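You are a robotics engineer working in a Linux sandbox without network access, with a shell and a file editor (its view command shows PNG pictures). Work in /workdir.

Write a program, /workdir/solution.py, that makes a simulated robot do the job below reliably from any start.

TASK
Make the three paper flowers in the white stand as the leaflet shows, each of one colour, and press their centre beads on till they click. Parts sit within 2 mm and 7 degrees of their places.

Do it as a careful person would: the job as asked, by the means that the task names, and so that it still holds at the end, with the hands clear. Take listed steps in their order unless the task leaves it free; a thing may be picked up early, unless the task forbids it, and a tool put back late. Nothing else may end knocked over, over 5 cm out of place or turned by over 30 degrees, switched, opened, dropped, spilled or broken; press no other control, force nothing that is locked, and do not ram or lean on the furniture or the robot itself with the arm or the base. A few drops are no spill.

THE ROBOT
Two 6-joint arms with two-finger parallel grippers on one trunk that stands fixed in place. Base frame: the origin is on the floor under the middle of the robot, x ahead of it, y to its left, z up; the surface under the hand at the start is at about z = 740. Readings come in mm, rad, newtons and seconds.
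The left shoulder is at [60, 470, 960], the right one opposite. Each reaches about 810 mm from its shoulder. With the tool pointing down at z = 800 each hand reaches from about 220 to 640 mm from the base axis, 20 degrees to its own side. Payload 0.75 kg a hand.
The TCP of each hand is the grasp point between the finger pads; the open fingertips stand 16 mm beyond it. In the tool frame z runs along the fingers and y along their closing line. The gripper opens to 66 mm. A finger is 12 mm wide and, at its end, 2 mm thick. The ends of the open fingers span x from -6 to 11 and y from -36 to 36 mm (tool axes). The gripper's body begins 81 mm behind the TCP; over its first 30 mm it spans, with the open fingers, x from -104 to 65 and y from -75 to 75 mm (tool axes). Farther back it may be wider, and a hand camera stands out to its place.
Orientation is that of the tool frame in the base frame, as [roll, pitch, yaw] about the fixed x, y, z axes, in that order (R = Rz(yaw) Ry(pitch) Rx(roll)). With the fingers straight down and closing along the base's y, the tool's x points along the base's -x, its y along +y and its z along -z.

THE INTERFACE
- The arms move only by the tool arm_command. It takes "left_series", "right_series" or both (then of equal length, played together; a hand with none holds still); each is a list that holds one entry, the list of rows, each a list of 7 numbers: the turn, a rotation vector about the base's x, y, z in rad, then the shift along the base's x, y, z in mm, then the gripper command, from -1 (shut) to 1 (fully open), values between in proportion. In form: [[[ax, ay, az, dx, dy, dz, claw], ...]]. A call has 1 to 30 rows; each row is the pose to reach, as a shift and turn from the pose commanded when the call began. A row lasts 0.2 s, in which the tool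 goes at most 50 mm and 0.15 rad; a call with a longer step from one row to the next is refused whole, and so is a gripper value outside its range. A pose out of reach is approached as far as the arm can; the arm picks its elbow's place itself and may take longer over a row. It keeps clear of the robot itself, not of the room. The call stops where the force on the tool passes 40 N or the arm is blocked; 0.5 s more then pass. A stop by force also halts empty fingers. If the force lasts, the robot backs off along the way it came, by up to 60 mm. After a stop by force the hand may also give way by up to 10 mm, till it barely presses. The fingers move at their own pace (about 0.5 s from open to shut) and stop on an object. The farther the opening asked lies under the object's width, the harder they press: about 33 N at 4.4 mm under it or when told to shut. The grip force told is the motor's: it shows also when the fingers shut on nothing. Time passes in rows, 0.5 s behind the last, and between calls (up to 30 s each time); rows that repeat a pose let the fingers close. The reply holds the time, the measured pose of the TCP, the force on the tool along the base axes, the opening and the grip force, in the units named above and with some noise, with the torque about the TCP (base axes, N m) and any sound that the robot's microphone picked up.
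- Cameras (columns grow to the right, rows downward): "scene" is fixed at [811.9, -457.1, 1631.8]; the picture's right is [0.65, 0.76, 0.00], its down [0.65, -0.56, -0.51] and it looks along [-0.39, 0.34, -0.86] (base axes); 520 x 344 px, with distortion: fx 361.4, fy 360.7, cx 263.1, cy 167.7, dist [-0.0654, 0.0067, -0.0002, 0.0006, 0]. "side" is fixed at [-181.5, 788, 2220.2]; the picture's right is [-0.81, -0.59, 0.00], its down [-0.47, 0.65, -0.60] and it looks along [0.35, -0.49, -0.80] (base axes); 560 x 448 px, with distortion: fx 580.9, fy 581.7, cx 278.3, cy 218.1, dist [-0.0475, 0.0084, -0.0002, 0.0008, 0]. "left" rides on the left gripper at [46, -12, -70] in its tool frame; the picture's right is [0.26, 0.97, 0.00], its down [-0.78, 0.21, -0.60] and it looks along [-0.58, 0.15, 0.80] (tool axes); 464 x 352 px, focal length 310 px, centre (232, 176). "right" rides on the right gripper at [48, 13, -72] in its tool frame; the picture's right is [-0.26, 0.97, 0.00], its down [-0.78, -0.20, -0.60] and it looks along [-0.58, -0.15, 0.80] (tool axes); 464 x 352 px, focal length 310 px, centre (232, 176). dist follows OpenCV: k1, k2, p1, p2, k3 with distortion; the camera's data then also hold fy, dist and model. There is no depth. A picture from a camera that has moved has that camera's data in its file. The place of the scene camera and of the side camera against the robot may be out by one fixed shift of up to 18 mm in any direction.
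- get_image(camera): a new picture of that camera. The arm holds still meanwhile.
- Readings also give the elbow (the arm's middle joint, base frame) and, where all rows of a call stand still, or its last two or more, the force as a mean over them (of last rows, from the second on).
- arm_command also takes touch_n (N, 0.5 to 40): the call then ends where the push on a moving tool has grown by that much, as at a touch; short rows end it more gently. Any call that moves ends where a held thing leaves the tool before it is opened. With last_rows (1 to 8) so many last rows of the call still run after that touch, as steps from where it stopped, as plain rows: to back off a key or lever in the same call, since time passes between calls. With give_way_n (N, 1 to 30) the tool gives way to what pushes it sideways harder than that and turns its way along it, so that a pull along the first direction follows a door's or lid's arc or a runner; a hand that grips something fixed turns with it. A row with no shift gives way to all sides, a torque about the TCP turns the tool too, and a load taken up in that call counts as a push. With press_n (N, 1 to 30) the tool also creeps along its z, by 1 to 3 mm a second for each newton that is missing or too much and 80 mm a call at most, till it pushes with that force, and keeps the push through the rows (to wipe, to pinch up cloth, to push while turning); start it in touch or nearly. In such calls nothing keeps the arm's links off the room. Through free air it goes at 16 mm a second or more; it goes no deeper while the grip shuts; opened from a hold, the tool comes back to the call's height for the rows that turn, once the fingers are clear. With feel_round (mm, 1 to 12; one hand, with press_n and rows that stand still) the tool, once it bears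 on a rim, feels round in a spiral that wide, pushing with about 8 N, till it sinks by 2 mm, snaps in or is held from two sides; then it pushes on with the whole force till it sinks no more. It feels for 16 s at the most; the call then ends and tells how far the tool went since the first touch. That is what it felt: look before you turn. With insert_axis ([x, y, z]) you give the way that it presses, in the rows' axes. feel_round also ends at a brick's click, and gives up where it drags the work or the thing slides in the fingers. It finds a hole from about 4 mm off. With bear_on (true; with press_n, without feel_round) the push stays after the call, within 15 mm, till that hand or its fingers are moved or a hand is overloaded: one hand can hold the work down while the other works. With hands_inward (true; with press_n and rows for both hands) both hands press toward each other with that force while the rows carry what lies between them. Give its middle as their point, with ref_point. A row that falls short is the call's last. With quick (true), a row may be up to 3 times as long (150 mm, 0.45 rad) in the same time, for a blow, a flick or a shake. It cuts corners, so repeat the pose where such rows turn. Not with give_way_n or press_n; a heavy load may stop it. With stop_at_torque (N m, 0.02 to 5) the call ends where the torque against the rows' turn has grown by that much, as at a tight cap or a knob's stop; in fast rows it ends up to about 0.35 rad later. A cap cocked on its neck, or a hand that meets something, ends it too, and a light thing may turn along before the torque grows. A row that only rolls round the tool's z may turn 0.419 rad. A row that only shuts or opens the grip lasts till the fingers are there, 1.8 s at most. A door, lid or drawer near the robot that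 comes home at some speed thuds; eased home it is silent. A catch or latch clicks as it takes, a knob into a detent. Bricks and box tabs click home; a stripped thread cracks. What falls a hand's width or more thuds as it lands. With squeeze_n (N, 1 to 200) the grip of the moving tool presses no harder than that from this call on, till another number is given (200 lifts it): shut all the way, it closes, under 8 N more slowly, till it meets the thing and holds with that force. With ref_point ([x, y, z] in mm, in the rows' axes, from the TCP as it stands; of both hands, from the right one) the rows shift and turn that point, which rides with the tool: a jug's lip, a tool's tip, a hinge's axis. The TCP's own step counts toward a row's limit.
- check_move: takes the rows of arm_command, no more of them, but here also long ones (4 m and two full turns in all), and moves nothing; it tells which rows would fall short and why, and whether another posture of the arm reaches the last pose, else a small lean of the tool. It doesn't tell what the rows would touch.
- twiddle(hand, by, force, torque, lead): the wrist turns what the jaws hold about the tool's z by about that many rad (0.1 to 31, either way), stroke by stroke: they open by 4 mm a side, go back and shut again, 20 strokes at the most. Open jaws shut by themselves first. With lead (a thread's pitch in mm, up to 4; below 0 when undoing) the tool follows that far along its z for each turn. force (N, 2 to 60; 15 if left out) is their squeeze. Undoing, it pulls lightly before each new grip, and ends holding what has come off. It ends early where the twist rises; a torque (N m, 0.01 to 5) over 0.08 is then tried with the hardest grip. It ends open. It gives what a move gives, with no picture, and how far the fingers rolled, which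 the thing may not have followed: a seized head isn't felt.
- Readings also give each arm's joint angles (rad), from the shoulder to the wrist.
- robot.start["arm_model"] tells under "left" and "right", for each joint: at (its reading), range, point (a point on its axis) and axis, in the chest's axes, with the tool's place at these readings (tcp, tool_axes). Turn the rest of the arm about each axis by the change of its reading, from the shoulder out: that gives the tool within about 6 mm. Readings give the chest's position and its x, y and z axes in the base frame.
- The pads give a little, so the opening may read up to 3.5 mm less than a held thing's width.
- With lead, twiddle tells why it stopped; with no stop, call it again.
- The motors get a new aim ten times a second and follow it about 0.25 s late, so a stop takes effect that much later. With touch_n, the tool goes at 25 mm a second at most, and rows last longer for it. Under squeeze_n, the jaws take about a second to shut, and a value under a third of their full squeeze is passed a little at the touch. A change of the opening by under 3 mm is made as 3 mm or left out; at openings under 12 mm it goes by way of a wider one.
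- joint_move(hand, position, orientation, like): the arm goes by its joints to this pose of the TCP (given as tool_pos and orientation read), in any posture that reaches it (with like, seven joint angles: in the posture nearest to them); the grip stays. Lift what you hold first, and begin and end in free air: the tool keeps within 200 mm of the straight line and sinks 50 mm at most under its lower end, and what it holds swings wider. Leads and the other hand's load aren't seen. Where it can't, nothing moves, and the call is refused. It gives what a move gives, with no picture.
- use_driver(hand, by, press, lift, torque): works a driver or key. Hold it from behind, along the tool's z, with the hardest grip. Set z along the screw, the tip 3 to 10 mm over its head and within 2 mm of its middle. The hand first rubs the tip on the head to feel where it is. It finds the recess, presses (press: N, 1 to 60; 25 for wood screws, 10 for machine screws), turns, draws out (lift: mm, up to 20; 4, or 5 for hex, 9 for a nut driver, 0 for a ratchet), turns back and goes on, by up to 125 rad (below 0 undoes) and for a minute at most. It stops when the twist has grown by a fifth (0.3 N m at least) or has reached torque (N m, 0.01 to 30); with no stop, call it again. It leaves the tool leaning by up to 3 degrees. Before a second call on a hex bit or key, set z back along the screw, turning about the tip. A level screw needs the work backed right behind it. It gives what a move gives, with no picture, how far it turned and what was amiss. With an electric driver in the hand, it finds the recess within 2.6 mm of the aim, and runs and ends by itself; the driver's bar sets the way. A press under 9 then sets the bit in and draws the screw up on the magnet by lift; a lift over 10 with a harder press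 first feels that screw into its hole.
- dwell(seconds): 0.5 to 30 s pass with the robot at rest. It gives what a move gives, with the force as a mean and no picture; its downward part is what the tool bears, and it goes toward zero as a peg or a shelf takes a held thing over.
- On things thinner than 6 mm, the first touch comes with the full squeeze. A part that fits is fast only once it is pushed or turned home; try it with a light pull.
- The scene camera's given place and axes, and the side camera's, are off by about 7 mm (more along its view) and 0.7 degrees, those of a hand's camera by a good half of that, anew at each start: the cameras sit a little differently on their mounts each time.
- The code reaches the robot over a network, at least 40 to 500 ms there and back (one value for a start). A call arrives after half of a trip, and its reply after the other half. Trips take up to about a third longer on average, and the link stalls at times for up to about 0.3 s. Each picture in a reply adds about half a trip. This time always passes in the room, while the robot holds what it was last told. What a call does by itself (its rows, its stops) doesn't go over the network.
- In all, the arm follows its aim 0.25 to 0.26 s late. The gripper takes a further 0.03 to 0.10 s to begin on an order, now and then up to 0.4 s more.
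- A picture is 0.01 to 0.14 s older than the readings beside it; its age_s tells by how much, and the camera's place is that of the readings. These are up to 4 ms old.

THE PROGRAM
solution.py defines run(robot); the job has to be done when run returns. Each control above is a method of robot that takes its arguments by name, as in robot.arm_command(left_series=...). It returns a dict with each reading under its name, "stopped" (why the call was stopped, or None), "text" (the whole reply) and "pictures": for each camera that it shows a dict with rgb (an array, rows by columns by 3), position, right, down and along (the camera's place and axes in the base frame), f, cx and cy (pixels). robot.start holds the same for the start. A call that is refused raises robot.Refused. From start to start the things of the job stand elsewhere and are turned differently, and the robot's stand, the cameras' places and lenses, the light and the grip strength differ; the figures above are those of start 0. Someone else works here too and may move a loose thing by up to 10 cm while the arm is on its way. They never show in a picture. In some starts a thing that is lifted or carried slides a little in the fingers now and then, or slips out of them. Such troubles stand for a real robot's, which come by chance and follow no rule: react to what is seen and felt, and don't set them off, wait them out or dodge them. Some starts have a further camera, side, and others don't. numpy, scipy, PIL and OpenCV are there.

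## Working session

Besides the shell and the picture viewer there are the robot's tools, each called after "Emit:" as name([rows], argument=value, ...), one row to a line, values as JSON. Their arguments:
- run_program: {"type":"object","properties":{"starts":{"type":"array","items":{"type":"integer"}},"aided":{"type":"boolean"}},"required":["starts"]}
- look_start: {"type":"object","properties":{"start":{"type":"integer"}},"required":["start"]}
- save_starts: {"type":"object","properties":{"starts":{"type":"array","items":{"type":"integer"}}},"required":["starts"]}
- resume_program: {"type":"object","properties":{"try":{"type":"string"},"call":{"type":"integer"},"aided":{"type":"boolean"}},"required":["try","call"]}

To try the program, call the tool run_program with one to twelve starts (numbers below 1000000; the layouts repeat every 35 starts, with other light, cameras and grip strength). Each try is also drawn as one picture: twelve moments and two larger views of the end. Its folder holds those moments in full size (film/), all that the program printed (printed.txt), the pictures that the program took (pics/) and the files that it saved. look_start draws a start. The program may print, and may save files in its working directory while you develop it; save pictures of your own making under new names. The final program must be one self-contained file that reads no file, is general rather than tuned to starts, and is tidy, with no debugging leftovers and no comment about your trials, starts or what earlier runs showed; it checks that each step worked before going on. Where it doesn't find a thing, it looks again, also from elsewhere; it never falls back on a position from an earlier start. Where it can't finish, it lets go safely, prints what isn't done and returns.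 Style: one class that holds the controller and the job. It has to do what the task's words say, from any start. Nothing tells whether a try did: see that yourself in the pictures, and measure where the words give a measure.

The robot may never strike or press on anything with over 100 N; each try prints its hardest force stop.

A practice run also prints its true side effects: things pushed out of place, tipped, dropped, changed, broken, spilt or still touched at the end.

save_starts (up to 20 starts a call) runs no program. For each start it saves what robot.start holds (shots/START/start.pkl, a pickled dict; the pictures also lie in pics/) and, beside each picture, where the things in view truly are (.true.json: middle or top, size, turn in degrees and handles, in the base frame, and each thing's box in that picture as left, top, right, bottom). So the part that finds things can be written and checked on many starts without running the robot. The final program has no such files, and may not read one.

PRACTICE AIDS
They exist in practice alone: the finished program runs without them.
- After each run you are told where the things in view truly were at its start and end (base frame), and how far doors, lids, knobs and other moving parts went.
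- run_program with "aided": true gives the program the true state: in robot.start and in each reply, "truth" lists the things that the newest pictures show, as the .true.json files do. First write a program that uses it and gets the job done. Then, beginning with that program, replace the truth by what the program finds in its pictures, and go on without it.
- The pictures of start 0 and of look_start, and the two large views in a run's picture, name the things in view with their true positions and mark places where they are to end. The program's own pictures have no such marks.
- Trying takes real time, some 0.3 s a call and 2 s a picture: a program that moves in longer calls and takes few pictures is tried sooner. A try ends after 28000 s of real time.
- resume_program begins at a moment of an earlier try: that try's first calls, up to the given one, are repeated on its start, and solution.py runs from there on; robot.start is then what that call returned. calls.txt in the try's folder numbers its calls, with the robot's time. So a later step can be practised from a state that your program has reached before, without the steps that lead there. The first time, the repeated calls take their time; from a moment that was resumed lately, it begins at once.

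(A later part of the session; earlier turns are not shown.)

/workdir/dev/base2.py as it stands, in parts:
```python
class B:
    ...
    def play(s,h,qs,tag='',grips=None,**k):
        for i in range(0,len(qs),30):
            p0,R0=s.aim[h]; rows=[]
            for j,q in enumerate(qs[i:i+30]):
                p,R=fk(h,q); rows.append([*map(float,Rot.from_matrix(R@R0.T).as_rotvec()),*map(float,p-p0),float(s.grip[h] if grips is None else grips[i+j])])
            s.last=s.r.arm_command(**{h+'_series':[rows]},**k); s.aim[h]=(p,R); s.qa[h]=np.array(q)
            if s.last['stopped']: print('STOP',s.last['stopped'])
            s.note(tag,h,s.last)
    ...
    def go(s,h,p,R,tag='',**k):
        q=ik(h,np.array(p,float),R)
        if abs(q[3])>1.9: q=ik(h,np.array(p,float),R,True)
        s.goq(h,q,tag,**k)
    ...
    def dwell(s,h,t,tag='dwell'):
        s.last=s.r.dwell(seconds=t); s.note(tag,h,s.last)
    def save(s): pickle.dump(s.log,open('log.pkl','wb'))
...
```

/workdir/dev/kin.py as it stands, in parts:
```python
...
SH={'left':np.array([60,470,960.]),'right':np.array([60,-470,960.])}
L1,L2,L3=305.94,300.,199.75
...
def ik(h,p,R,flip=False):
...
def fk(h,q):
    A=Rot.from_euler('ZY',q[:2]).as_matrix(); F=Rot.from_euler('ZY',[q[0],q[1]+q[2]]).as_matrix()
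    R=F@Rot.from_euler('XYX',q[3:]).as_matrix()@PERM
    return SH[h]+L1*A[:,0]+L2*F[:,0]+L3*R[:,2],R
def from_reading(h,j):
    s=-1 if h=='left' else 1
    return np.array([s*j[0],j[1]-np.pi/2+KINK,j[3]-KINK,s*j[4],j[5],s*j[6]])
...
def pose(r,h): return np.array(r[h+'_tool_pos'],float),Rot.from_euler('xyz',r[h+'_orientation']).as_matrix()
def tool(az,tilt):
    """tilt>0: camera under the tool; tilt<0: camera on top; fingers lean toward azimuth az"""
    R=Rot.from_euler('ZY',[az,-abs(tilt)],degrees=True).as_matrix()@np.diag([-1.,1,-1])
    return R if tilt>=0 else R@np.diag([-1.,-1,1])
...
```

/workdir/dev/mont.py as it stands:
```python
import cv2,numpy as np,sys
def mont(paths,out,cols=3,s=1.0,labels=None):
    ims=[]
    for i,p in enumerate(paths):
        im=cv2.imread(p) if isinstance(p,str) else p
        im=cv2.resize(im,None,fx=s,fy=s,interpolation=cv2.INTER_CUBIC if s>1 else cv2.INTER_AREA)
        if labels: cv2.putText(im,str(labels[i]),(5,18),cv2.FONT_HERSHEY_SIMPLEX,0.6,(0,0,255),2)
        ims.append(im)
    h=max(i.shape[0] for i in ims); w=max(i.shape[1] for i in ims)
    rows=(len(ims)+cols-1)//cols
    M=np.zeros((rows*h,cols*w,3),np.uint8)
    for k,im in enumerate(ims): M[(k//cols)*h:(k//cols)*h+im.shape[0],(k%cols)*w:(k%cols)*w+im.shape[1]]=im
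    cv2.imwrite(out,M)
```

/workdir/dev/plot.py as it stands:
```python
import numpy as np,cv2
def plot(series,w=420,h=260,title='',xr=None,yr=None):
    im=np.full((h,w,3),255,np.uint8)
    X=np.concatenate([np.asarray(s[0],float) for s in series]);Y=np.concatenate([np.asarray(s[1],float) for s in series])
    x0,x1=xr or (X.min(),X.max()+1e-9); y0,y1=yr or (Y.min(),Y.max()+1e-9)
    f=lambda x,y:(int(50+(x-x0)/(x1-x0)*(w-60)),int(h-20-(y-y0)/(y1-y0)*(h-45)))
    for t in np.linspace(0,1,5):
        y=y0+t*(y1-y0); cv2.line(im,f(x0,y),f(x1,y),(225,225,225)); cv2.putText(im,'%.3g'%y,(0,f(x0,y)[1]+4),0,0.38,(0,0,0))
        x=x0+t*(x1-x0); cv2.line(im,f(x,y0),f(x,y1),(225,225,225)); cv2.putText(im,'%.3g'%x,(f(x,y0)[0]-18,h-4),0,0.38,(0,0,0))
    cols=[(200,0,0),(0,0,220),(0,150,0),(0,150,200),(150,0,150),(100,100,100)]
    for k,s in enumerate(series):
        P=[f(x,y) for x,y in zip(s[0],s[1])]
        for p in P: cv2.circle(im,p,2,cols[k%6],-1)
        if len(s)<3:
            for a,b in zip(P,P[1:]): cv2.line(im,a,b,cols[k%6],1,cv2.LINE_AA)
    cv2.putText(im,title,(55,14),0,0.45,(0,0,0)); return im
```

```bash
cd /workdir; cat > dev/cal2.py <<'E'
exec(open('dev/kin.py').read())
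import json
from scipy.optimize import least_squares
T,out=pickle.load(open('dev/cal1.pkl','rb')); h='left'
def frames(q):
    R0=Rot.from_euler('Z',q[0]).as_matrix(); A=Rot.from_euler('ZY',q[:2]).as_matrix(); F=Rot.from_euler('ZY',[q[0],q[1]+q[2]]).as_matrix()
    G=F@Rot.from_euler('X',q[3]).as_matrix(); H=G@Rot.from_euler('Y',q[4]).as_matrix()
    E=SH[h]+L1*A[:,0]; W=E+L2*F[:,0]
    return np.array([SH[h],SH[h],E,W,W,W]),np.array([R0[:,2],R0[:,1],R0[:,1],F[:,0],G[:,1],H[:,0]]),E,W,H
def grav(q):
    O,Ax,E,W,H=frames(q); p,R=fk(h,q)
    ms=[(0.8,(SH[h]+E)/2,1),(0.75,(E+W)/2,2),(0.85,W+H[:,0]*90,5)]
    return np.array([sum(m*9.8e-3*np.dot(np.cross(c-O[j],[0,0,-1]),Ax[j]) for m,c,l in ms if l>=j or l==5) for j in range(6)])
RES={}
for st,obs in out.items():
    L=pickle.load(open(f'runs/010_start{st}/log.pkl','rb'))
    # mount from the pictures at rest
    cms=[];Ams=[]
    for o in obs:
        p,R=o['pose']; cms.append(R.T@(o['C']-p)); Ams.append(R.T@o['A'])
    cm=np.median(cms[-14:],0); Am=Rot.from_matrix(Ams[-14:]).mean().as_matrix()
    rows=[];rhs=[];tags=[]
    for o in obs:
        R=o['A']@Am.T; p=o['C']-R@cm; q=ik(h,p,R); g=grav(q); O,Ax,_,_,_=frames(q); o['qq']=q
        for j,t,Rc,er in o['o']:
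            P=np.array(T[j][2],float); A=o['A']; c=A.T@(P-o['C'])
            Jq=-(A.T@np.cross(Ax,P-O).T)*1e-3
            Jm=np.hstack([-Am.T,-(A.T@np.cross(R.T,P-o['C']).T)*1e-3])
            JP=np.zeros((3,21)); JP[:,3*j:3*j+3]=A.T
            J=np.hstack([Jq,Jm,Jq*g,Jq*np.tanh(g/0.05),Jq*np.sign(o['qa']-o['prev']),-A.T,np.array([[c[0]*1e-3,c[1]*1e-3,0]]).T,np.array([[0,0,c[2]*1e-3]]).T,JP])
            W=np.array([[1,0,-t[0]/t[2]],[0,1,-t[1]/t[2]],[0,0,0.05]])
            rows.append(W@J); rhs.append(W@(t-c)); tags.append(o['tag'])
    J=np.array(rows); y=np.array(rhs); near=np.array([t=='pic near' for t in tags])
    sig=np.r_[[60]*6,[6]*3,[30]*3,[30]*18,[6]*3,20,20,[0.5]*21]
    print('=== start',st,cm)
    for name,idx in [('joint+mount',range(12)),('+f',[*range(12),33]),('+flex',[*range(18),33]),('+gsign',[*range(12),*range(18,24),33]),('+flex+dir',[*range(18),*range(24,30),33]),('+all',range(34))]:
        u=np.r_[list(idx),34:56].astype(int); w=np.ones(len(y))
        for it in range(8):
            M=(J[:,:,u]*w[:,None,None]).reshape(-1,len(u))/0.3; H=M.T@M+np.diag(1/sig[u]**2)
            x=np.zeros(56); x[u]=np.linalg.solve(H,M.T@(y*w[:,None]).ravel()/0.3); r=y-J@x; w=1/np.sqrt(1+(np.linalg.norm(r,axis=1)/0.6)**2)
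        print(name,'mad',1.48*np.median(np.abs(r),0)*[1,1,20],'near',1.48*np.median(np.abs(r[near]),0)*[1,1,20])
        print('   off',x[:6],'mount',x[6:12],'f',x[33:35])
        if len(idx)>13: print('   flex',x[12:18],'gs',x[18:24],'dir',x[24:30],'base',x[30:33])
print(np.array([o['qq'] for o in obs])[:26:3], np.array([grav(o['qq']) for o in obs])[:26:3])
E
time python3 dev/cal2.py
```

```text
=== start 0 [ 45.52 -12.78 -69.56]
joint+mount mad [0.41 0.38 3.16] near [0.14 0.07 0.63]
   off [-0.29 -4.85 -5.4  14.24 32.7  10.41] mount [ 8.67 -1.71 -5.5   2.96  1.86  2.43] f [0.   3.73]
+f mad [0.42 0.39 1.92] near [0.14 0.06 1.67]
   off [-0.32 -4.59 -5.63 14.4  32.98 10.38] mount [ 8.68 -1.71 -5.54  2.97  1.87  2.39] f [ 7.12 10.45]
+flex mad [0.27 0.32 2.34] near [0.09 0.08 2.42]
   off [-0.16 16.71 -8.27 14.15 37.23 11.94] mount [10.06 -1.85 -8.62  2.5  -1.04  1.97] f [7.44 5.  ]
   flex [ 0.   -1.71 -2.32 -8.42 -6.34 -0.  ] gs [0. 0. 0. 0. 0. 0.] dir [0. 0. 0. 0. 0. 0.] base [0. 0. 0.]
+gsign mad [0.39 0.38 1.74] near [0.12 0.08 1.41]
   off [-0.48 -3.39 -4.96 14.53 33.76  9.93] mount [ 8.28 -1.78 -5.3   2.47  2.65  2.52] f [ 6.78 12.22]
   flex [0. 0. 0. 0. 0. 0.] gs [ 0.   -0.85 -1.24  0.5  -0.55 -0.  ] dir [0. 0. 0. 0. 0. 0.] base [0. 0. 0.]
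+flex+dir mad [0.28 0.28 2.08] near [0.12 0.09 2.08]
   off [ -0.24  21.21 -12.35  14.66  37.76  11.59] mount [ 9.97 -1.9  -9.12  2.65 -1.16  1.67] f [8.72 6.62]
   flex [  0.    -1.92  -1.76 -10.31 -10.17   0.  ] gs [0. 0. 0. 0. 0. 0.] dir [-0.09  0.38  0.03  0.82 -0.39  0.85] base [0. 0. 0.]
+all mad [0.17 0.16 1.93] near [0.1  0.07 2.43]
   off [-6.04  2.12 -0.08 14.93 35.74 10.69] mount [ 8.8  -1.9  -8.42  1.92  3.1   2.21] f [12.77 14.72]
   flex [ 0.   -0.11 -0.5   2.98  2.47 -0.  ] gs [ 0.    0.53 -0.02  0.12 -0.36 -0.  ] dir [-0.05 -0.01  0.04 -0.02 -0.05  0.25] base [ 7.27 -0.52  1.7 ]
=== start 35 [ 47.29 -12.4  -72.16]
joint+mount mad [0.34 0.47 5.82] near [0.18 0.14 0.93]
   off [ 1.54 -0.46 -8.06 15.47 35.4   5.61] mount [ 1.07  3.58  1.83  0.51  0.64 -3.04] f [0.   1.19]
+f mad [0.35 0.5  2.8 ] near [0.18 0.12 1.95]
   off [ 1.46  0.28 -8.61 15.82 36.05  5.48] mount [ 0.94  3.67  1.88  0.44  0.62 -3.16] f [16.17 17.09]
+flex mad [0.25 0.38 3.29] near [0.18 0.14 3.2 ]
   off [  1.5   20.86 -14.1   15.92  39.54   6.04] mount [ 2.23  3.15 -0.99 -1.55 -1.81 -2.74] f [15.19 10.44]
   flex [ 0.   -1.85 -0.99 -9.95 -9.51  0.  ] gs [0. 0. 0. 0. 0. 0.] dir [0. 0. 0. 0. 0. 0.] base [0. 0. 0.]
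+gsign mad [0.31 0.47 2.81] near [0.2  0.11 1.73]
   off [ 1.36 -0.06 -7.08 16.01 37.18  5.33] mount [ 0.47  3.68  2.25  0.38  1.64 -3.09] f [15.4  18.78]
   flex [0. 0. 0. 0. 0. 0.] gs [ 0.   -0.01 -1.77  0.6  -0.73 -0.  ] dir [0. 0. 0. 0. 0. 0.] base [0. 0. 0.]
+flex+dir mad [0.28 0.3  3.34] near [0.17 0.16 3.12]
   off [  1.4   24.66 -17.82  16.33  39.68   5.35] mount [ 2.14  3.04 -1.41 -1.46 -1.77 -3.02] f [16.91 11.55]
   flex [  0.    -2.09  -0.32 -11.83 -12.34  -0.  ] gs [0. 0. 0. 0. 0. 0.] dir [ 0.04  0.35 -0.1   0.97 -0.34  0.17] base [0. 0. 0.]
+all mad [0.24 0.19 3.13] near [0.15 0.09 2.75]
   off [-6.52  9.63 -6.69 17.01 37.36  3.89] mount [ 0.72  3.12  0.18 -1.78  1.86 -2.69] f [20.86 20.62]
   flex [ 0.   -0.68  0.74 -3.75  3.72 -0.  ] gs [ 0.    2.41 -1.67  1.18 -0.93 -0.  ] dir [ 0.02  0.12  0.1   0.19  0.17 -0.03] base [6.65 1.01 2.77]
=== start 70 [ 47.19 -13.12 -72.18]
joint+mount mad [0.37 0.44 3.83] near [0.18 0.12 0.58]
   off [ 0.25 -2.16 -6.77 15.09 33.8   9.94] mount [-0.1   0.85  4.13  0.79 -1.42  1.4 ] f [0.   4.65]
+f mad [0.39 0.44 2.34] near [0.16 0.12 1.18]
   off [ 0.18 -1.87 -6.98 15.32 34.14  9.82] mount [-0.19  0.85  4.22  0.63 -1.43  1.4 ] f [ 9.71 14.23]
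+flex mad [0.25 0.33 2.73] near [0.14 0.12 2.46]
   off [  0.32  19.86 -12.98  15.22  37.65   9.91] mount [ 1.35  0.23  0.87 -1.51 -4.04  1.87] f [10.8   7.58]
   flex [  0.    -1.85  -1.08 -10.08  -9.71   0.  ] gs [0. 0. 0. 0. 0. 0.] dir [0. 0. 0. 0. 0. 0.] base [0. 0. 0.]
+gsign mad [0.36 0.4  2.29] near [0.17 0.12 0.96]
   off [ 0.07 -0.23 -6.75 15.42 35.55  9.95] mount [-0.43  0.85  4.02  0.57 -0.81  1.32] f [ 9.06 15.26]
   flex [0. 0. 0. 0. 0. 0.] gs [ 0.   -0.06 -1.69  0.04 -0.97  0.  ] dir [0. 0. 0. 0. 0. 0.] base [0. 0. 0.]
+flex+dir mad [0.25 0.27 2.69] near [0.17 0.16 2.36]
   off [  0.15  23.27 -16.9   15.7   38.32   9.17] mount [ 1.42  0.09  0.15 -1.45 -3.97  1.71] f [11.55  7.76]
   flex [  0.    -1.89  -0.54 -11.64 -14.05   0.  ] gs [0. 0. 0. 0. 0. 0.] dir [-0.11 -0.1  -0.15  0.69 -0.4   0.45] base [0. 0. 0.]
+all mad [0.16 0.19 2.65] near [0.18 0.12 2.33]
   off [-5.81  2.26 -3.18 16.27 37.22  9.  ] mount [ 0.17  0.22  0.61 -1.57 -0.24  1.38] f [15.87 16.11]
   flex [ 0.   -0.12  0.45 -1.56  0.25  0.  ] gs [ 0.    0.56 -0.79  0.39 -0.76  0.  ] dir [ 0.01 -0.37 -0.12 -0.04 -0.06  0.13] base [ 7.04 -0.34  0.25]
[[-0.19 -1.    1.42 -0.52  1.03 -1.73]
 [-0.7  -1.14  1.76  0.77  0.51  1.97]
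 [-0.42 -1.09  1.58  0.3   0.56  2.63]
 [-0.46 -1.17  1.85  0.85  0.43  1.94]
 [-0.55 -1.18  1.67  0.45  0.94  1.83]
 [-0.45 -1.    1.56 -0.44  0.63 -2.3 ]
 [-0.38 -1.27  1.99 -0.31  0.73  1.09]
 [-0.47 -1.11  1.7  -0.1   0.94  0.96]
 [-0.39 -1.33  1.95 -0.04  0.95  0.91]] [[ 0.    6.66  3.41  0.29  0.04  0.  ]
 [ 0.    5.81  3.3  -0.21  0.17  0.  ]
 [ 0.    6.33  3.54 -0.11  0.34  0.  ]
 [ 0.    5.54  3.22 -0.18  0.16  0.  ]
 [ 0.    5.6   3.31 -0.23  0.06 -0.  ]
 [ 0.    6.58  3.34  0.16  0.23 -0.  ]
 [ 0.    4.6   2.83  0.12  0.07 -0.  ]
 [ 0.    5.71  3.02  0.05  0.03  0.  ]
 [ 0.    4.34  2.94  0.02  0.    0.  ]]
real	0m1.354s
user	0m1.372s
sys	0m0.153s
```

```bash
cd /workdir
cat > dev/lay.py <<'E'
import json,glob,numpy as np
def layout(s):
    T={}
    for f in sorted(glob.glob(f'/workdir/shots/{s%35}/pics/*.true.json')):
        for t in json.load(open(f))['things']: T[(t['name'],tuple(t['centre']))]=t
    return list(T.values())
if __name__=='__main__':
  for s in range(35):
    L=layout(s); st=[t for t in L if 'stand' in t['name']]; cd=[t for t in L if 'card' in t['name']]
    if not st: print(s,'no stand'); continue
    c=np.array(st[0]['centre'][:2]); y=st[0]['yaw']; u=np.array([np.cos(np.radians(y)),np.sin(np.radians(y))])
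    o=f"{s:2d} ({c[0]:.0f},{c[1]:4.0f}) y{y:4.0f}"
    for sh in([60,470],[60,-470]):
        o+='  | '+' '.join('%3.0f'%np.linalg.norm(c+k*66*u-sh) for k in(-1,0,1))+' w%3.0f'%min(np.linalg.norm(c+k*115*u-sh) for k in(-1,1))
    far=[(t['name'].split()[0],round(min(np.linalg.norm(np.array(t['centre'][:2])-sh) for sh in([60,470],[60,-470])))) for t in L]
    print(o,cd and (cd[0]['centre'][:2],cd[0]['yaw']),[f for f in far if f[1]>660],[(t['name'].split()[0],t['tilt']) for t in L if t['tilt']>8])
E
python3 dev/lay.py
```

```text
 0 (457, -30) y -87  | 586 638 693 w549  | 641 593 548 w518 ([382.0, -300.0], -90.0) [('leaf', 661), ('large', 678)] [('large', 27)]
 1 (431,  81) y -89  | 491 538 588 w460  | 719 664 611 w574 ([332.0, -200.0], -90.0) [('small', 674)] [('large', 31)]
 2 (378, -76) y 171  | 676 632 592 w566  | 542 506 477 w460 ([332.0, -350.0], -90.0) [('small', 663)] []
 3 (483,   3) y 164  | 687 630 575 w536  | 666 635 609 w594 ([352.0, -304.0], -90.0) [('small', 671)] []
 4 (470,  41) y 156  | 655 593 533 w489  | 675 655 642 w636 ([382.0, -250.0], -90.0) [('large', 688)] []
 5 (483, -32) y  -5  | 611 656 705 w581  | 570 609 652 w544 ([332.0, -300.0], -90.0) [('large', 700)] [('leaf', 29)]
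 6 (433,  22) y -88  | 532 583 636 w497  | 670 617 568 w533 ([332.0, -250.0], -90.0) [] []
 7 (415, -24) y-158  | 627 608 596 w592  | 628 570 514 w473 ([382.0, -300.0], -90.0) [('leaf', 703)] [('large', 20)]
 8 (497, -19) y  70  | 689 656 627 w610  | 568 628 689 w525 ([382.0, -300.0], -90.0) [('large', 698)] [('leaf', 26), ('small', 50)]
 9 (428, -23) y 175  | 661 615 573 w545  | 619 579 544 w523 ([382.0, -300.0], -90.0) [('leaf', 714), ('large', 689)] [('middle', 25)]
10 (481,  64) y  66  | 611 585 566 w556  | 616 680 744 w569 ([332.0, -200.0], -90.0) [] [('large', 19)]
11 (412,   3) y-172  | 620 585 556 w539  | 638 590 545 w515 ([339.0, -253.0], -89.0) [] [('leaf', 29)]
12 (436, -79) y  43  | 678 665 659 w658  | 477 542 608 w428 ([332.0, -350.0], -90.0) [('small', 661)] []
13 (480, -75) y -90  | 637 688 741 w601  | 624 577 534 w505 ([371.0, -353.0], -90.0) [('large', 665), ('middle', 698)] []
14 (466,  80) y -24  | 501 563 625 w456  | 673 684 701 w668 ([332.0, -200.0], -90.0) [('leaf', 683)] []
15 (492, -54) y-157  | 701 679 663 w656  | 662 600 539 w494 ([382.0, -300.0], -90.0) [] [('small', 20), ('large', 10)]
16 (414,  78) y  81  | 572 528 489 w465  | 593 652 713 w549 ([382.0, -200.0], -90.0) [('leaf', 691)] []
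17 (470,  76) y  52  | 579 569 566 w569  | 617 683 749 w568 ([332.0, -200.0], -90.0) [] [('large', 33)]
18 (496,  79) y  47  | 588 586 591 w595  | 635 701 767 w587 ([382.0, -200.0], -90.0) [('leaf', 677)] []
19 (365, -50) y 169  | 648 603 561 w534  | 550 519 495 w482 ([332.0, -350.0], -90.0) [] []
20 (455, -89) y -90  | 632 684 739 w594  | 597 549 505 w476 ([317.0, -356.0], -89.0) [] []
21 (399,  41) y -91  | 497 547 599 w464  | 670 613 559 w520 ([332.0, -250.0], -90.0) [] [('leaf', 10), ('middle', 30)]
22 (500, -12) y-148  | 668 653 644 w642  | 699 635 571 w524 ([332.0, -300.0], -90.0) [('large', 670)] [('middle', 32)]
23 (480,  40) y   5  | 562 601 645 w536  | 616 661 708 w586 ([332.0, -250.0], -90.0) [] []
24 (497,   7) y-155  | 660 637 619 w610  | 708 647 586 w542 ([332.0, -300.0], -90.0) [('small', 672)] []
25 (325, -61) y  -6  | 561 593 631 w540  | 461 487 521 w447 ([282.0, -300.0], -90.0) [] []
26 (422, 105) y-177  | 560 514 473 w446  | 720 679 644 w620 ([374.0, -203.0], -89.0) [] [('large', 30)]
27 (464, -55) y-146  | 670 662 662 w665  | 644 579 515 w467 ([367.0, -309.0], -88.0) [] [('middle', 33), ('large', 19)]
28 (449,  63) y-148  | 580 563 553 w551  | 722 660 599 w555 ([382.0, -250.0], -90.0) [('leaf', 680), ('small', 669)] []
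29 (462, -20) y -98  | 591 634 680 w562  | 659 603 550 w512 ([382.0, -300.0], -90.0) [] [('large', 27)]
30 (436,   5) y-152  | 614 598 589 w587  | 667 606 546 w503 ([332.0, -300.0], -90.0) [('leaf', 719), ('large', 690)] []
31 (411,  -2) y-160  | 610 588 573 w566  | 641 585 531 w493 ([382.0, -300.0], -90.0) [] [('small', 10), ('middle', 31)]
32 (475, -38) y   7  | 623 656 693 w603  | 549 599 652 w515 ([332.0, -350.0], -90.0) [('small', 698)] [('leaf', 33)]
33 (470, 105) y -39  | 483 549 615 w434  | 713 706 705 w709 ([332.0, -200.0], -90.0) [] []
34 (479, 101) y  10  | 520 558 602 w495  | 662 708 757 w630 ([332.0, -200.0], -90.0) [('leaf', 678)] []
```

```bash
cd /workdir; python3 - <<'E'
s=open('dev/cal2.py').read()
s=s.replace("J=np.hstack([Jq,Jm,Jq*g,Jq*np.tanh(g/0.05),Jq*np.sign(o['qa']-o['prev']),","J=np.hstack([Jq,Jm,Jq*g,-A.T@np.array([(O[2]-O[1])/L1,(O[3]-O[2])/L2,Ax[1],np.cross(Ax[1],Ax[0]),Ax[4],np.cross(Ax[3],Ax[4])]).T,-(A.T@np.array([np.cross([1,0,0],P-O[0]),np.cross([0,1,0],P-O[0]),np.cross(np.cross(Ax[1],Ax[0]),P-O[0]),np.cross(np.cross(Ax[2],Ax[3]),P-O[3]),np.cross(np.cross(Ax[3],Ax[4]),P-O[3]),np.cross(np.cross(Ax[4],Ax[5]),P-O[3])]).T)*1e-3,")
s=s.replace("[('joint+mount',range(12)),('+f',[*range(12),33]),('+flex',[*range(18),33]),('+gsign',[*range(12),*range(18,24),33]),('+flex+dir',[*range(18),*range(24,30),33]),('+all',range(34))]","[('base',[*range(12),30,31,32]),('base+f',[*range(12),30,31,32,33]),('links',[*range(12),18,19]),('links+f',[*range(12),18,19,33]),('flex+base',[*range(18),30,31,32]),('base tilt',[*range(12),24,25,30,31,32]),('dh',[*range(12),*range(18,33)])]")
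s=s.replace("'gs'","'len'").replace("'dir'","'twist'").replace("print(np.array([o['qq']","#")
open('dev/cal3.py','w').write(s)
E
python3 dev/cal3.py | grep -v "^#" | cut -c1-230
```

```text
=== start 0 [ 45.52 -12.78 -69.56]
base mad [0.21 0.17 4.55] near [0.1  0.11 0.47]
   off [-6.5  -2.38  0.16 14.48 35.63 10.03] mount [ 8.89 -1.99 -9.28  1.78  3.17  2.26] f [0.   0.76]
   flex [0. 0. 0. 0. 0. 0.] len [0. 0. 0. 0. 0. 0.] twist [0. 0. 0. 0. 0. 0.] base [ 7.48 -0.32 -0.45]
base+f mad [0.19 0.19 1.85] near [0.09 0.11 2.81]
   off [-6.56 -0.95 -0.43 14.67 36.24 10.19] mount [ 9.09 -2.02 -9.57  1.75  3.04  2.23] f [13.9  13.23]
   flex [0. 0. 0. 0. 0. 0.] len [0. 0. 0. 0. 0. 0.] twist [0. 0. 0. 0. 0. 0.] base [ 7.71 -0.41 -0.1 ]
links mad [0.2  0.2  1.98] near [0.12 0.13 2.47]
   off [-0.61 -6.8   0.5  14.7  36.67 10.39] mount [ 9.63 -2.21 -7.99  1.38  3.14  2.31] f [ 0.   -1.84]
   flex [0. 0. 0. 0. 0. 0.] len [3.63 3.72 0.   0.   0.   0.  ] twist [0. 0. 0. 0. 0. 0.] base [0. 0. 0.]
links+f mad [0.2  0.2  2.03] near [0.11 0.13 3.07]
   off [-0.61 -6.79  0.41 14.73 36.76 10.42] mount [ 9.67 -2.21 -8.02  1.4   3.08  2.3 ] f [2.85 0.73]
   flex [0. 0. 0. 0. 0. 0.] len [3.57 3.71 0.   0.   0.   0.  ] twist [0. 0. 0. 0. 0. 0.] base [0. 0. 0.]
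flex+base mad [0.18 0.18 3.94] near [0.07 0.07 0.49]
   off [-5.97  2.28  0.91 14.56 34.88 10.69] mount [ 8.58 -1.79 -7.92  2.3   3.27  2.26] f [0.   3.45]
   flex [ 0.   -0.19 -0.65  4.3   1.63 -0.  ] len [0. 0. 0. 0. 0. 0.] twist [0. 0. 0. 0. 0. 0.] base [ 7.05 -0.37  1.92]
base tilt mad [0.2  0.19 4.11] near [0.12 0.11 0.7 ]
   off [-6.56 -8.28  2.04 14.41 35.34  9.85] mount [ 8.79 -2.05 -8.76  1.45  2.98  2.32] f [0.   1.66]
   flex [0. 0. 0. 0. 0. 0.] len [0. 0. 0. 0. 0. 0.] twist [5.57 4.79 0.   0.   0.   0.  ] base [ 8.03 -1.22  1.15]
dh mad [0.16 0.17 3.11] near [0.12 0.12 0.68]
   off [-6.34 -4.17 -3.09 16.23 36.65  9.75] mount [ 9.49 -2.37 -8.95  0.62  2.6   2.46] f [ 0.   -1.56]
   flex [0. 0. 0. 0. 0. 0.] len [ 1.53  2.44 -0.82 -3.25  0.04  0.35] twist [ 3.56  6.08 -0.45 -1.18 -0.23 -0.02] base [ 7.35 -0.16  2.07]
=== start 35 [ 47.29 -12.4  -72.16]
base mad [0.24 0.19 6.66] near [0.17 0.08 1.28]
   off [-6.14  0.26 -1.43 16.19 36.91  5.07] mount [ 0.96  3.35 -0.46 -0.64  1.44 -2.96] f [0.   0.71]
   flex [0. 0. 0. 0. 0. 0.] len [0. 0. 0. 0. 0. 0.] twist [0. 0. 0. 0. 0. 0.] base [7.13 0.69 0.09]
base+f mad [0.25 0.21 3.12] near [0.17 0.07 2.69]
   off [-6.34  2.34 -2.27 16.49 37.73  5.01] mount [ 0.95  3.44 -0.5  -0.71  1.33 -3.03] f [21.03 20.79]
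   flex [0. 0. 0. 0. 0. 0.] len [0. 0. 0. 0. 0. 0.] twist [0. 0. 0. 0. 0. 0.] base [7.45 0.65 0.63]
links mad [0.25 0.24 3.54] near [0.16 0.08 1.09]
   off [ 1.11 -4.44 -0.81 16.5  38.25  5.25] mount [ 1.4   3.18  0.69 -1.44  2.21 -2.66] f [ 0.   -0.75]
   flex [0. 0. 0. 0. 0. 0.] len [3.57 3.4  0.   0.   0.   0.  ] twist [0. 0. 0. 0. 0. 0.] base [0. 0. 0.]
links+f mad [0.24 0.25 3.4 ] near [0.16 0.08 3.03]
   off [ 1.14 -4.47 -1.07 16.59 38.5   5.29] mount [ 1.4   3.23  0.76 -1.46  2.01 -2.69] f [10.74  9.44]
   flex [0. 0. 0. 0. 0. 0.] len [3.31 3.35 0.   0.   0.   0.  ] twist [0. 0. 0. 0. 0. 0.] base [0. 0. 0.]
flex+base mad [0.23 0.21 6.22] near [0.18 0.08 0.96]
   off [-6.26 11.69 -7.23 16.12 36.31  4.68] mount [ 0.67  3.23  0.34 -1.    2.21 -2.82] f [0.  1.8]
   flex [ 0.   -0.75  0.55  2.01 -1.33 -0.  ] len [0. 0. 0. 0. 0. 0.] twist [0. 0. 0. 0. 0. 0.] base [6.41 1.13 3.  ]
base tilt mad [0.23 0.21 5.9 ] near [0.17 0.09 0.79]
   off [ -6.3  -14.67   3.56  16.17  36.22   4.46] mount [ 0.59  3.2   0.9  -1.6   1.22 -2.78] f [0.   3.28]
   flex [0. 0. 0. 0. 0. 0.] len [0. 0. 0. 0. 0. 0.] twist [ 8.51 14.03  0.    0.    0.    0.  ] base [ 9.09 -0.5   3.74]
dh mad [0.21 0.22 4.78] near [0.17 0.04 0.76]
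   off [-6.55 -4.76 -1.66 18.3  37.69  2.14] mount [ 1.25  2.94  1.19 -1.4   1.26 -3.36] f [ 0.   -0.35]
   flex [0. 0. 0. 0. 0. 0.] len [ 2.18  2.35  0.24 -1.38  0.1   0.54] twist [ 6.99  9.46 -0.58  0.16 -0.72  1.88] base [6.25 0.99 5.18]
=== start 70 [ 47.19 -13.12 -72.18]
base mad [0.2  0.21 4.9 ] near [0.18 0.1  0.88]
   off [-5.64 -2.42  0.09 15.67 35.92  9.15] mount [ 0.21  0.46  0.92 -0.75 -0.71  1.49] f [0.  1.2]
   flex [0. 0. 0. 0. 0. 0.] len [0. 0. 0. 0. 0. 0.] twist [0. 0. 0. 0. 0. 0.] base [ 7.02 -0.29 -0.76]
base+f mad [0.21 0.19 2.73] near [0.18 0.1  2.44]
   off [-5.74 -0.84 -0.61 15.93 36.59  9.35] mount [ 0.29  0.46  0.8  -0.84 -0.9   1.41] f [16.15 15.91]
   flex [0. 0. 0. 0. 0. 0.] len [0. 0. 0. 0. 0. 0.] twist [0. 0. 0. 0. 0. 0.] base [ 7.24 -0.36 -0.36]
links mad [0.22 0.19 2.29] near [0.19 0.12 1.54]
   off [-0.12 -5.05 -0.03 16.02 36.98  9.36] mount [ 0.71  0.23  2.35 -1.41 -0.45  1.49] f [ 0.   -0.27]
   flex [0. 0. 0. 0. 0. 0.] len [3.84 3.54 0.   0.   0.   0.  ] twist [0. 0. 0. 0. 0. 0.] base [0. 0. 0.]
links+f mad [0.21 0.19 2.71] near [0.2  0.12 2.56]
   off [-0.13 -5.17 -0.08 16.09 37.1   9.44] mount [ 0.74  0.24  2.37 -1.43 -0.57  1.47] f [5.26 4.53]
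   flex [0. 0. 0. 0. 0. 0.] len [3.71 3.52 0.   0.   0.   0.  ] twist [0. 0. 0. 0. 0. 0.] base [0. 0. 0.]
flex+base mad [0.19 0.2  4.5 ] near [0.17 0.1  0.74]
   off [-5.67  3.47 -3.44 15.66 36.29  8.92] mount [-0.01  0.36  0.96 -0.93  0.03  1.5 ] f [0.  1.9]
   flex [ 0.   -0.37  0.31  0.52 -2.86  0.  ] len [0. 0. 0. 0. 0. 0.] twist [0. 0. 0. 0. 0. 0.] base [ 6.65 -0.1   0.38]
base tilt mad [0.21 0.21 4.35] near [0.2  0.12 0.55]
   off [ -5.74 -12.3    3.34  15.62  35.43   8.78] mount [ 0.05  0.35  1.76 -1.26 -1.02  1.52] f [0.   2.46]
   flex [0. 0. 0. 0. 0. 0.] len [0. 0. 0. 0. 0. 0.] twist [7.23 9.22 0.   0.   0.   0.  ] base [ 8.27 -1.4   2.01]
dh mad [0.16 0.2  3.1 ] near [0.18 0.12 0.63]
   off [ -5.96 -11.35  -1.09  17.87  37.27   7.09] mount [ 0.44  0.01  2.05 -2.16 -0.46  1.47] f [0.   0.84]
   flex [0. 0. 0. 0. 0. 0.] len [ 2.23  1.88 -0.11 -2.52 -0.19  0.5 ] twist [ 6.32 13.47  1.89 -0.9  -0.64  1.28] base [ 7.26 -0.5   2.75]
```

```bash
cd /workdir
cat > /tmp/a.py <<'E'
exec(open('dev/kin.py').read()); exec(open('dev/plot.py').read()); exec(open('dev/mont.py').read())
L=pickle.load(open('runs/010_start0/log.pkl','rb')); h='left'; ims=[]
print({k:(v if k!='pictures' else list(v)) for k,v in L[5][3].items()})
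P=[l for l in L if l[0].startswith('pic')][0][3]['pictures']['left']; print({k:v for k,v in P.items() if k!='rgb'})
for tag in('rot','tra'):
    E=[l for l in L if l[0]==tag]; qa=np.array([l[2] for l in E]); qm=np.array([ik(h,*pose(l[3],h)) for l in E]); t=np.arange(len(E))
    for j in range(6): ims.append(plot([(t,(qa[:,j]-qa[0,j])*1e3),(t,(qm[:,j]-qa[0,j])*1e3)],300,220,f'{tag} j{j}'))
    print(np.diff([l[3]['clock'] for l in E]).mean())
mont(ims,'view/a.png',6)
E
python3 /tmp/a.py
```

```text
{'stopped': None, 'clock': 30.4, 'left_tool_pos': [436.4, 121.6, 892.0], 'left_orientation': [-3.136, -0.553, -0.436], 'left_ft_force': [-0.8, 0.5, 0.3], 'left_torque': [0.0, 0.03, 0.07], 'left_grip_width': 66.0, 'left_grasp_force': 0.0, 'left_joint angles': [0.827, 0.354, 0.0, 1.773, -0.415, 0.532, -2.442], 'left_elbow': [168.2, 352.0, 1221.0], 'right_tool_pos': [330.1, -399.9, 1051.6], 'right_orientation': [3.131, -0.01, 3.142], 'right_ft_force': [1.4, 0.5, 1.0], 'right_torque': [0.02, 0.03, -0.01], 'right_grip_width': 66.0, 'right_grasp_force': 0.0, 'right_joint angles': [0.244, -0.258, 0.0, 1.874, 0.012, 1.532, 0.244], 'right_elbow': [42.1, -475.0, 1265.2], "left joints allow a turn about the tool's z of": [0.524, -5.411], 'chest position': [0.1, -0.1, 960.1], 'chest axes': [[1.0, 0.0, 0.0], [0.0, 1.0, 0.0], [0.0, 0.0, 1.0]], 'pictures': []}
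{'position': array([522.9, 293.2, 997. ]), 'right': array([-0.89, -0.43,  0.14]), 'down': array([-0.4 ,  0.9 ,  0.19]), 'along': array([-0.2 ,  0.11, -0.97]), 'f': 310.3, 'cx': 232.0, 'cy': 176.0, 'age_s': 0.026}
1.0250000000000001
1.025
```

View /workdir/view/a.png

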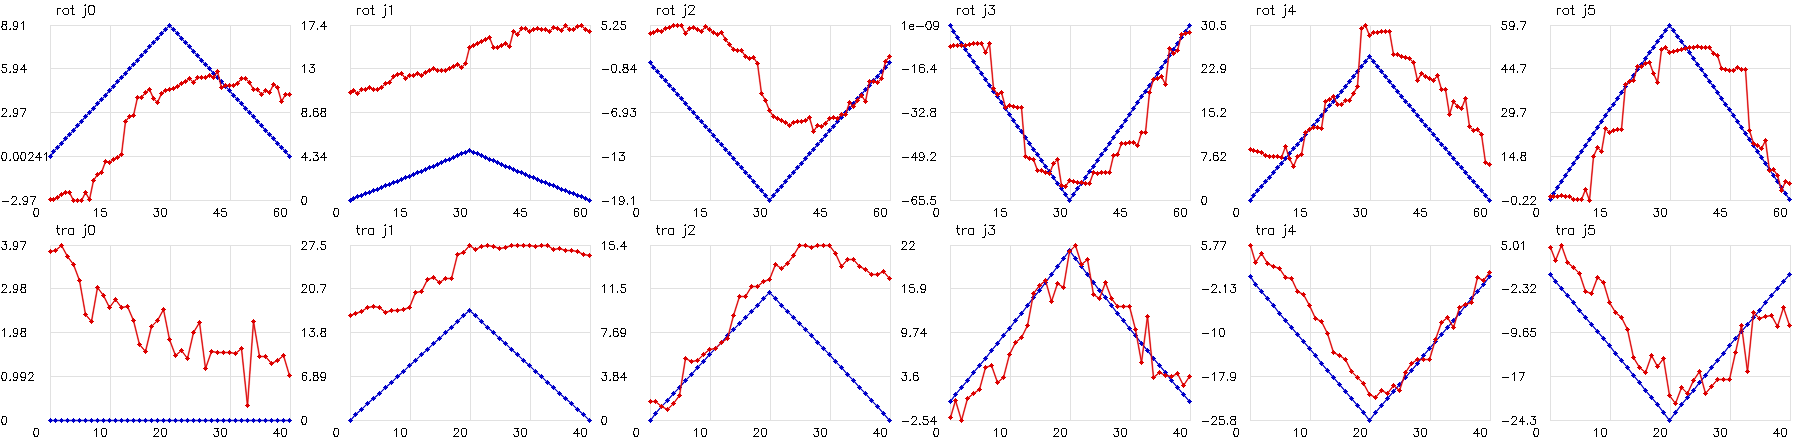

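```bash
cd /workdir; cat > dev/e5.py <<'E'
def run(robot):
    b=B(robot); h='left'
    b.go('right',[330,-400,1050],tool(0,0))
    b.sync(h,[450,0,960],tool(-30,-33)); b.dwell(h,10)
    q0=b.qa[h].copy()
    for j,st,n in((0,.0006,25),(2,.001,25),(3,.001,25),(4,.001,25)):
        e=np.eye(6)[j]
        for i in list(range(n))+list(range(n,-1,-1)): b.play(h,[q0+e*st*i],f'j{j}')
        b.dwell(h,10)
    rng=np.random.default_rng(0)
    for i in range(50):
        b.play(h,[q0+rng.uniform(-1,1,6)*[.012,.02,.016,.015,.015,.015]]*2,'rnd')
    b.save()
E
cat dev/kin.py dev/base2.py dev/e5.py > solution.py
```

```text
(no output)
```

Emit:
run_program(starts=[0])

```text
start 0: the program ran to its end; ended at 332 s after 261 calls; force stops 0; side effects: none; picture: runs/011_start0/film.png
truly, at the start (base frame, mm): white flower stand middle [457.0, -30.0, 763.0], turned -87.0 degrees; moss card middle [382.0, -300.0, 757.0], turned -90.0 degrees; flower stem middle [585.0, -385.0, 811.0], turned -90.0 degrees; leaf collar middle [693.0, -280.0, 744.0], turned -164.0 degrees; large petal cup middle [471.0, 254.0, 754.0], turned 89.0 degrees; middle petal cup middle [413.0, 342.0, 754.0], turned -77.0 degrees; small petal cup middle [631.0, 329.0, 754.0], turned 91.0 degrees; flower stem middle [515.0, -385.0, 811.0], turned -90.0 degrees; leaf collar middle [515.0, -300.0, 752.0], turned -90.0 degrees; large petal cup middle [610.0, 73.0, 746.0], turned 174.0 degrees; middle petal cup middle [458.0, 143.0, 754.0], turned -44.0 degrees; small petal cup middle [408.0, 260.0, 754.0], turned -49.0 degrees; flower stem middle [445.0, -385.0, 811.0], turned -90.0 degrees; leaf collar middle [502.0, -227.0, 752.0], turned 176.0 degrees; large petal cup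 middle [377.0, 130.0, 751.0], turned 54.0 degrees; middle petal cup middle [584.0, 249.0, 754.0], turned -55.0 degrees
truly, at the end (base frame, mm): white flower stand middle [457.0, -30.0, 763.0], turned -87.0 degrees; moss card middle [382.0, -300.0, 757.0], turned -90.0 degrees; flower stem middle [585.0, -385.0, 811.0], turned -90.0 degrees; leaf collar middle [693.0, -280.0, 744.0], turned -164.0 degrees; large petal cup middle [471.0, 254.0, 754.0], turned 89.0 degrees; middle petal cup middle [413.0, 342.0, 754.0], turned -77.0 degrees; small petal cup middle [631.0, 329.0, 754.0], turned 91.0 degrees; flower stem middle [515.0, -385.0, 811.0], turned -90.0 degrees; leaf collar middle [515.0, -300.0, 752.0], turned -90.0 degrees; large petal cup middle [610.0, 73.0, 746.0], turned 174.0 degrees; middle petal cup middle [458.0, 143.0, 754.0], turned -44.0 degrees; small petal cup middle [408.0, 260.0, 754.0], turned -49.0 degrees; flower stem middle [445.0, -385.0, 811.0], turned -90.0 degrees; leaf collar middle [502.0, -227.0, 752.0], turned 176.0 degrees; large petal cup middle [377.0, 130.0, 751.0], turned 54.0 degrees; middle petal cup middle [584.0, 249.0, 754.0], turned -55.0 degrees
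```

```bash
cd /workdir; cat > /tmp/a.py <<'E'
exec(open('dev/kin.py').read()); exec(open('dev/plot.py').read()); exec(open('dev/mont.py').read())
L=pickle.load(open('runs/011_start0/log.pkl','rb')); h='left'; ims=[]
for tag in('j0','j2','j3','j4','rnd'):
    E=[l for l in L if l[0]==tag]; qa=np.array([l[2] for l in E]); qm=np.array([ik(h,*pose(l[3],h)) for l in E]); qr=np.array([from_reading(h,l[3][h+'_joint angles']) for l in E]); t=np.arange(len(E))
    if tag!='rnd':
        for j in range(6): ims.append(plot([(t,(qa[:,j]-qa[0,j])*1e3),(t,(qm[:,j]-qa[0,j])*1e3),(t,(qr[:,j]-qa[0,j])*1e3)],310,200,f'{tag} j{j}'))
    else:
        for j in range(6): ims.append(plot([((qa[1:,j]-qr[:-1,j])*1e3,(qr[1:,j]-qr[:-1,j])*1e3,'.')],310,200,f'move vs pull j{j}'))
mont(ims,'view/a.png',6); print(qa[0])
E
python3 /tmp/a.py
```

```text
[-0.95 -0.8   0.95  0.28  0.9   2.6 ]
```

View /workdir/view/a.png

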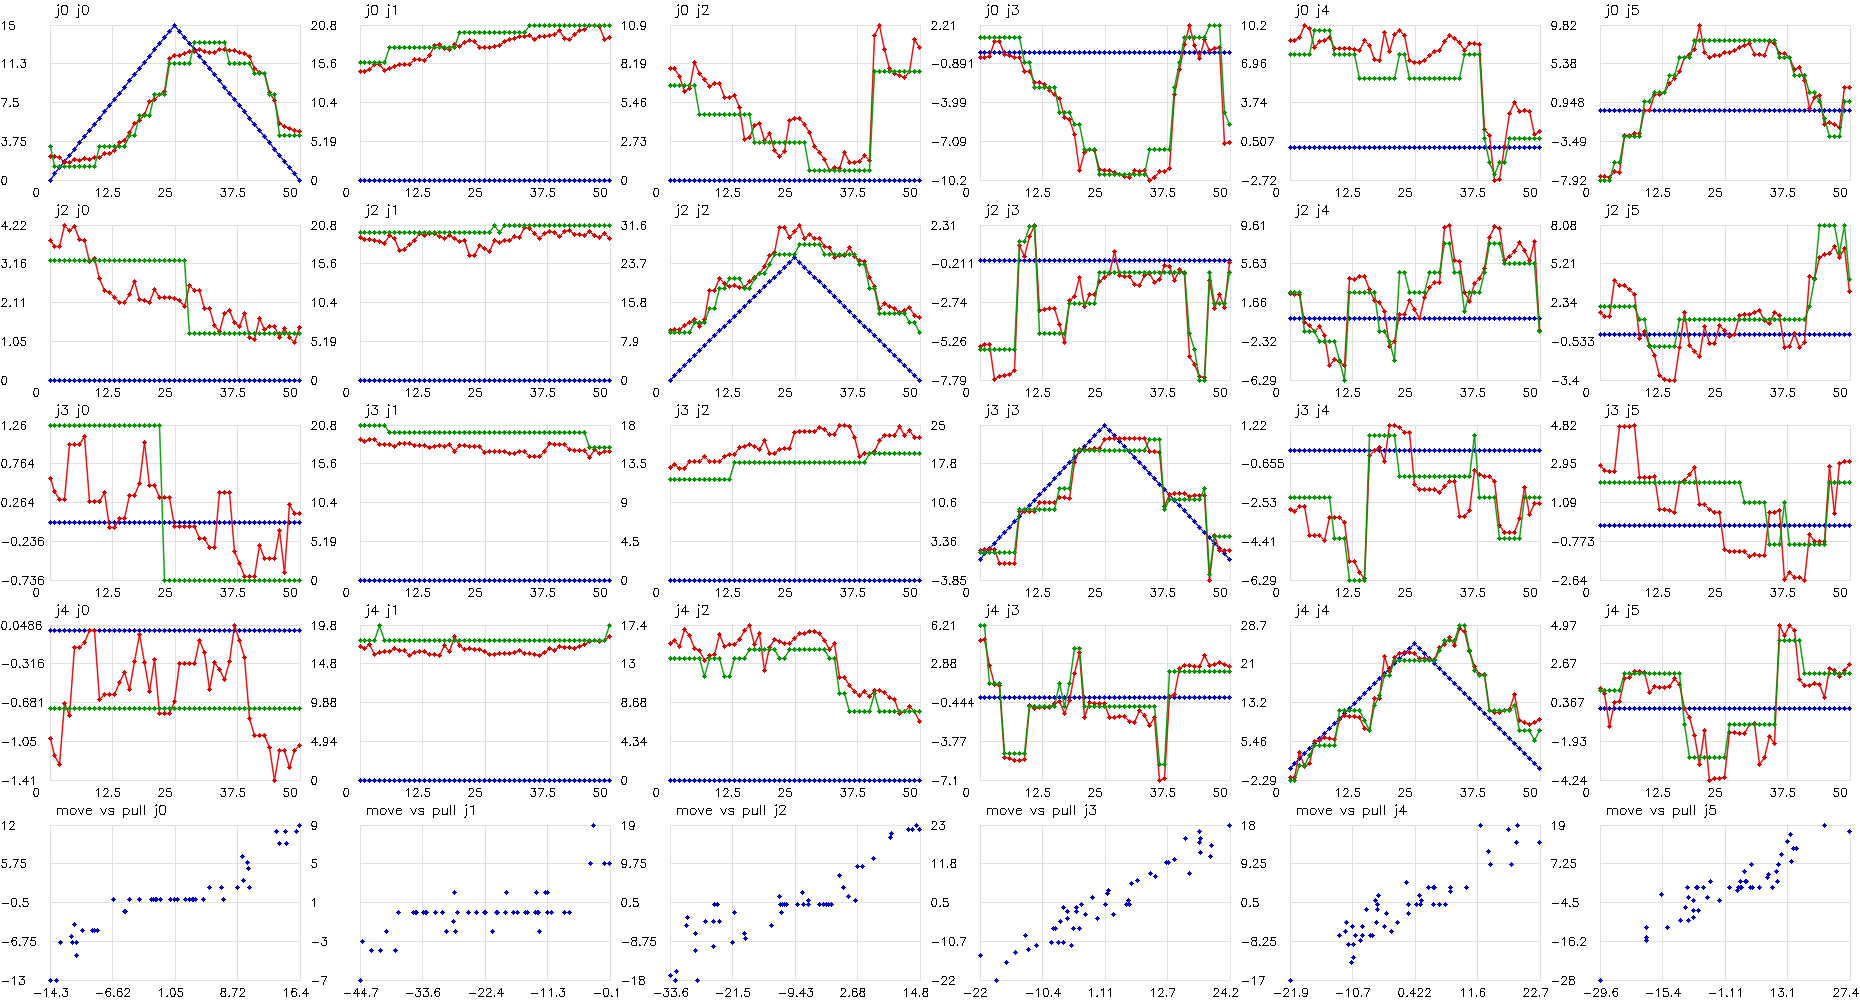

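```bash
cd /workdir; cat > dev/e5.py <<'E'
def run(robot):
    b=B(robot); h='left'
    b.go('right',[330,-400,1050],tool(0,0))
    b.sync(h,[450,0,960],tool(-30,-33)); b.dwell(h,10)
    q0=b.qa[h].copy(); K=np.eye(6)[5]*0.05
    for j,st,n in((0,.0006,25),(2,.001,25),(3,.001,16),(4,.001,16)):
        e=np.eye(6)[j]
        for i in list(range(n))+list(range(n,-1,-1)): b.play(h,[q0+e*st*i+K,q0+e*st*i],f'j{j}')
        b.dwell(h,10)
    rng=np.random.default_rng(0)
    for i in range(60):
        q=q0+rng.uniform(-1,1,6)*[.012,.03,.016,.015,.015,.015]
        b.play(h,[q+K,q],'rnd')
    b.save()
E
cat dev/kin.py dev/base2.py dev/e5.py > solution.py; sed -i 's/011_start0/012_start0/; s/((qa\[1:,j\]-qr\[:-1,j\])\*1e3,(qr\[1:,j\]-qr\[:-1,j\])/((qa[1:,j]-qm[:-1,j])*1e3,(qm[1:,j]-qm[:-1,j])/' /tmp/a.py
```

```text
(no output)
```

Emit:
run_program(starts=[0])

```text
start 0: the program ran to its end; ended at 344 s after 235 calls; force stops 0; side effects: none; picture: runs/012_start0/film.png
truly, at the start (base frame, mm): white flower stand middle [457.0, -30.0, 763.0], turned -87.0 degrees; moss card middle [382.0, -300.0, 757.0], turned -90.0 degrees; flower stem middle [585.0, -385.0, 811.0], turned -90.0 degrees; leaf collar middle [693.0, -280.0, 744.0], turned -164.0 degrees; large petal cup middle [471.0, 254.0, 754.0], turned 89.0 degrees; middle petal cup middle [413.0, 342.0, 754.0], turned -77.0 degrees; small petal cup middle [631.0, 329.0, 754.0], turned 91.0 degrees; flower stem middle [515.0, -385.0, 811.0], turned -90.0 degrees; leaf collar middle [515.0, -300.0, 752.0], turned -90.0 degrees; large petal cup middle [610.0, 73.0, 746.0], turned 174.0 degrees; middle petal cup middle [458.0, 143.0, 754.0], turned -44.0 degrees; small petal cup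 middle [408.0, 260.0, 754.0], turned -49.0 degrees; flower stem middle [445.0, -385.0, 811.0], turned -90.0 degrees; leaf collar middle [502.0, -227.0, 752.0], turned 176.0 degrees; large petal cup middle [377.0, 130.0, 751.0], turned 54.0 degrees; middle petal cup middle [584.0, 249.0, 754.0], turned -55.0 degrees
truly, at the end (base frame, mm): white flower stand middle [457.0, -30.0, 763.0], turned -87.0 degrees; moss card middle [382.0, -300.0, 757.0], turned -90.0 degrees; flower stem middle [585.0, -385.0, 811.0], turned -90.0 degrees; leaf collar middle [693.0, -280.0, 744.0], turned -164.0 degrees; large petal cup middle [471.0, 254.0, 754.0], turned 89.0 degrees; middle petal cup middle [413.0, 342.0, 754.0], turned -77.0 degrees; small petal cup middle [631.0, 329.0, 754.0], turned 91.0 degrees; flower stem middle [515.0, -385.0, 811.0], turned -90.0 degrees; leaf collar middle [515.0, -300.0, 752.0], turned -90.0 degrees; large petal cup middle [610.0, 73.0, 746.0], turned 174.0 degrees; middle petal cup middle [458.0, 143.0, 754.0], turned -44.0 degrees; small petal cup middle [408.0, 260.0, 754.0], turned -49.0 degrees; flower stem middle [445.0, -385.0, 811.0], turned -90.0 degrees; leaf collar middle [502.0, -227.0, 752.0], turned 176.0 degrees; large petal cup middle [377.0, 130.0, 751.0], turned 54.0 degrees; middle petal cup middle [584.0, 249.0, 754.0], turned -55.0 degrees
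```

```bash
cd /workdir; python3 /tmp/a.py
```

```text
[-0.95 -0.81  0.95  0.28  0.9   2.6 ]
```

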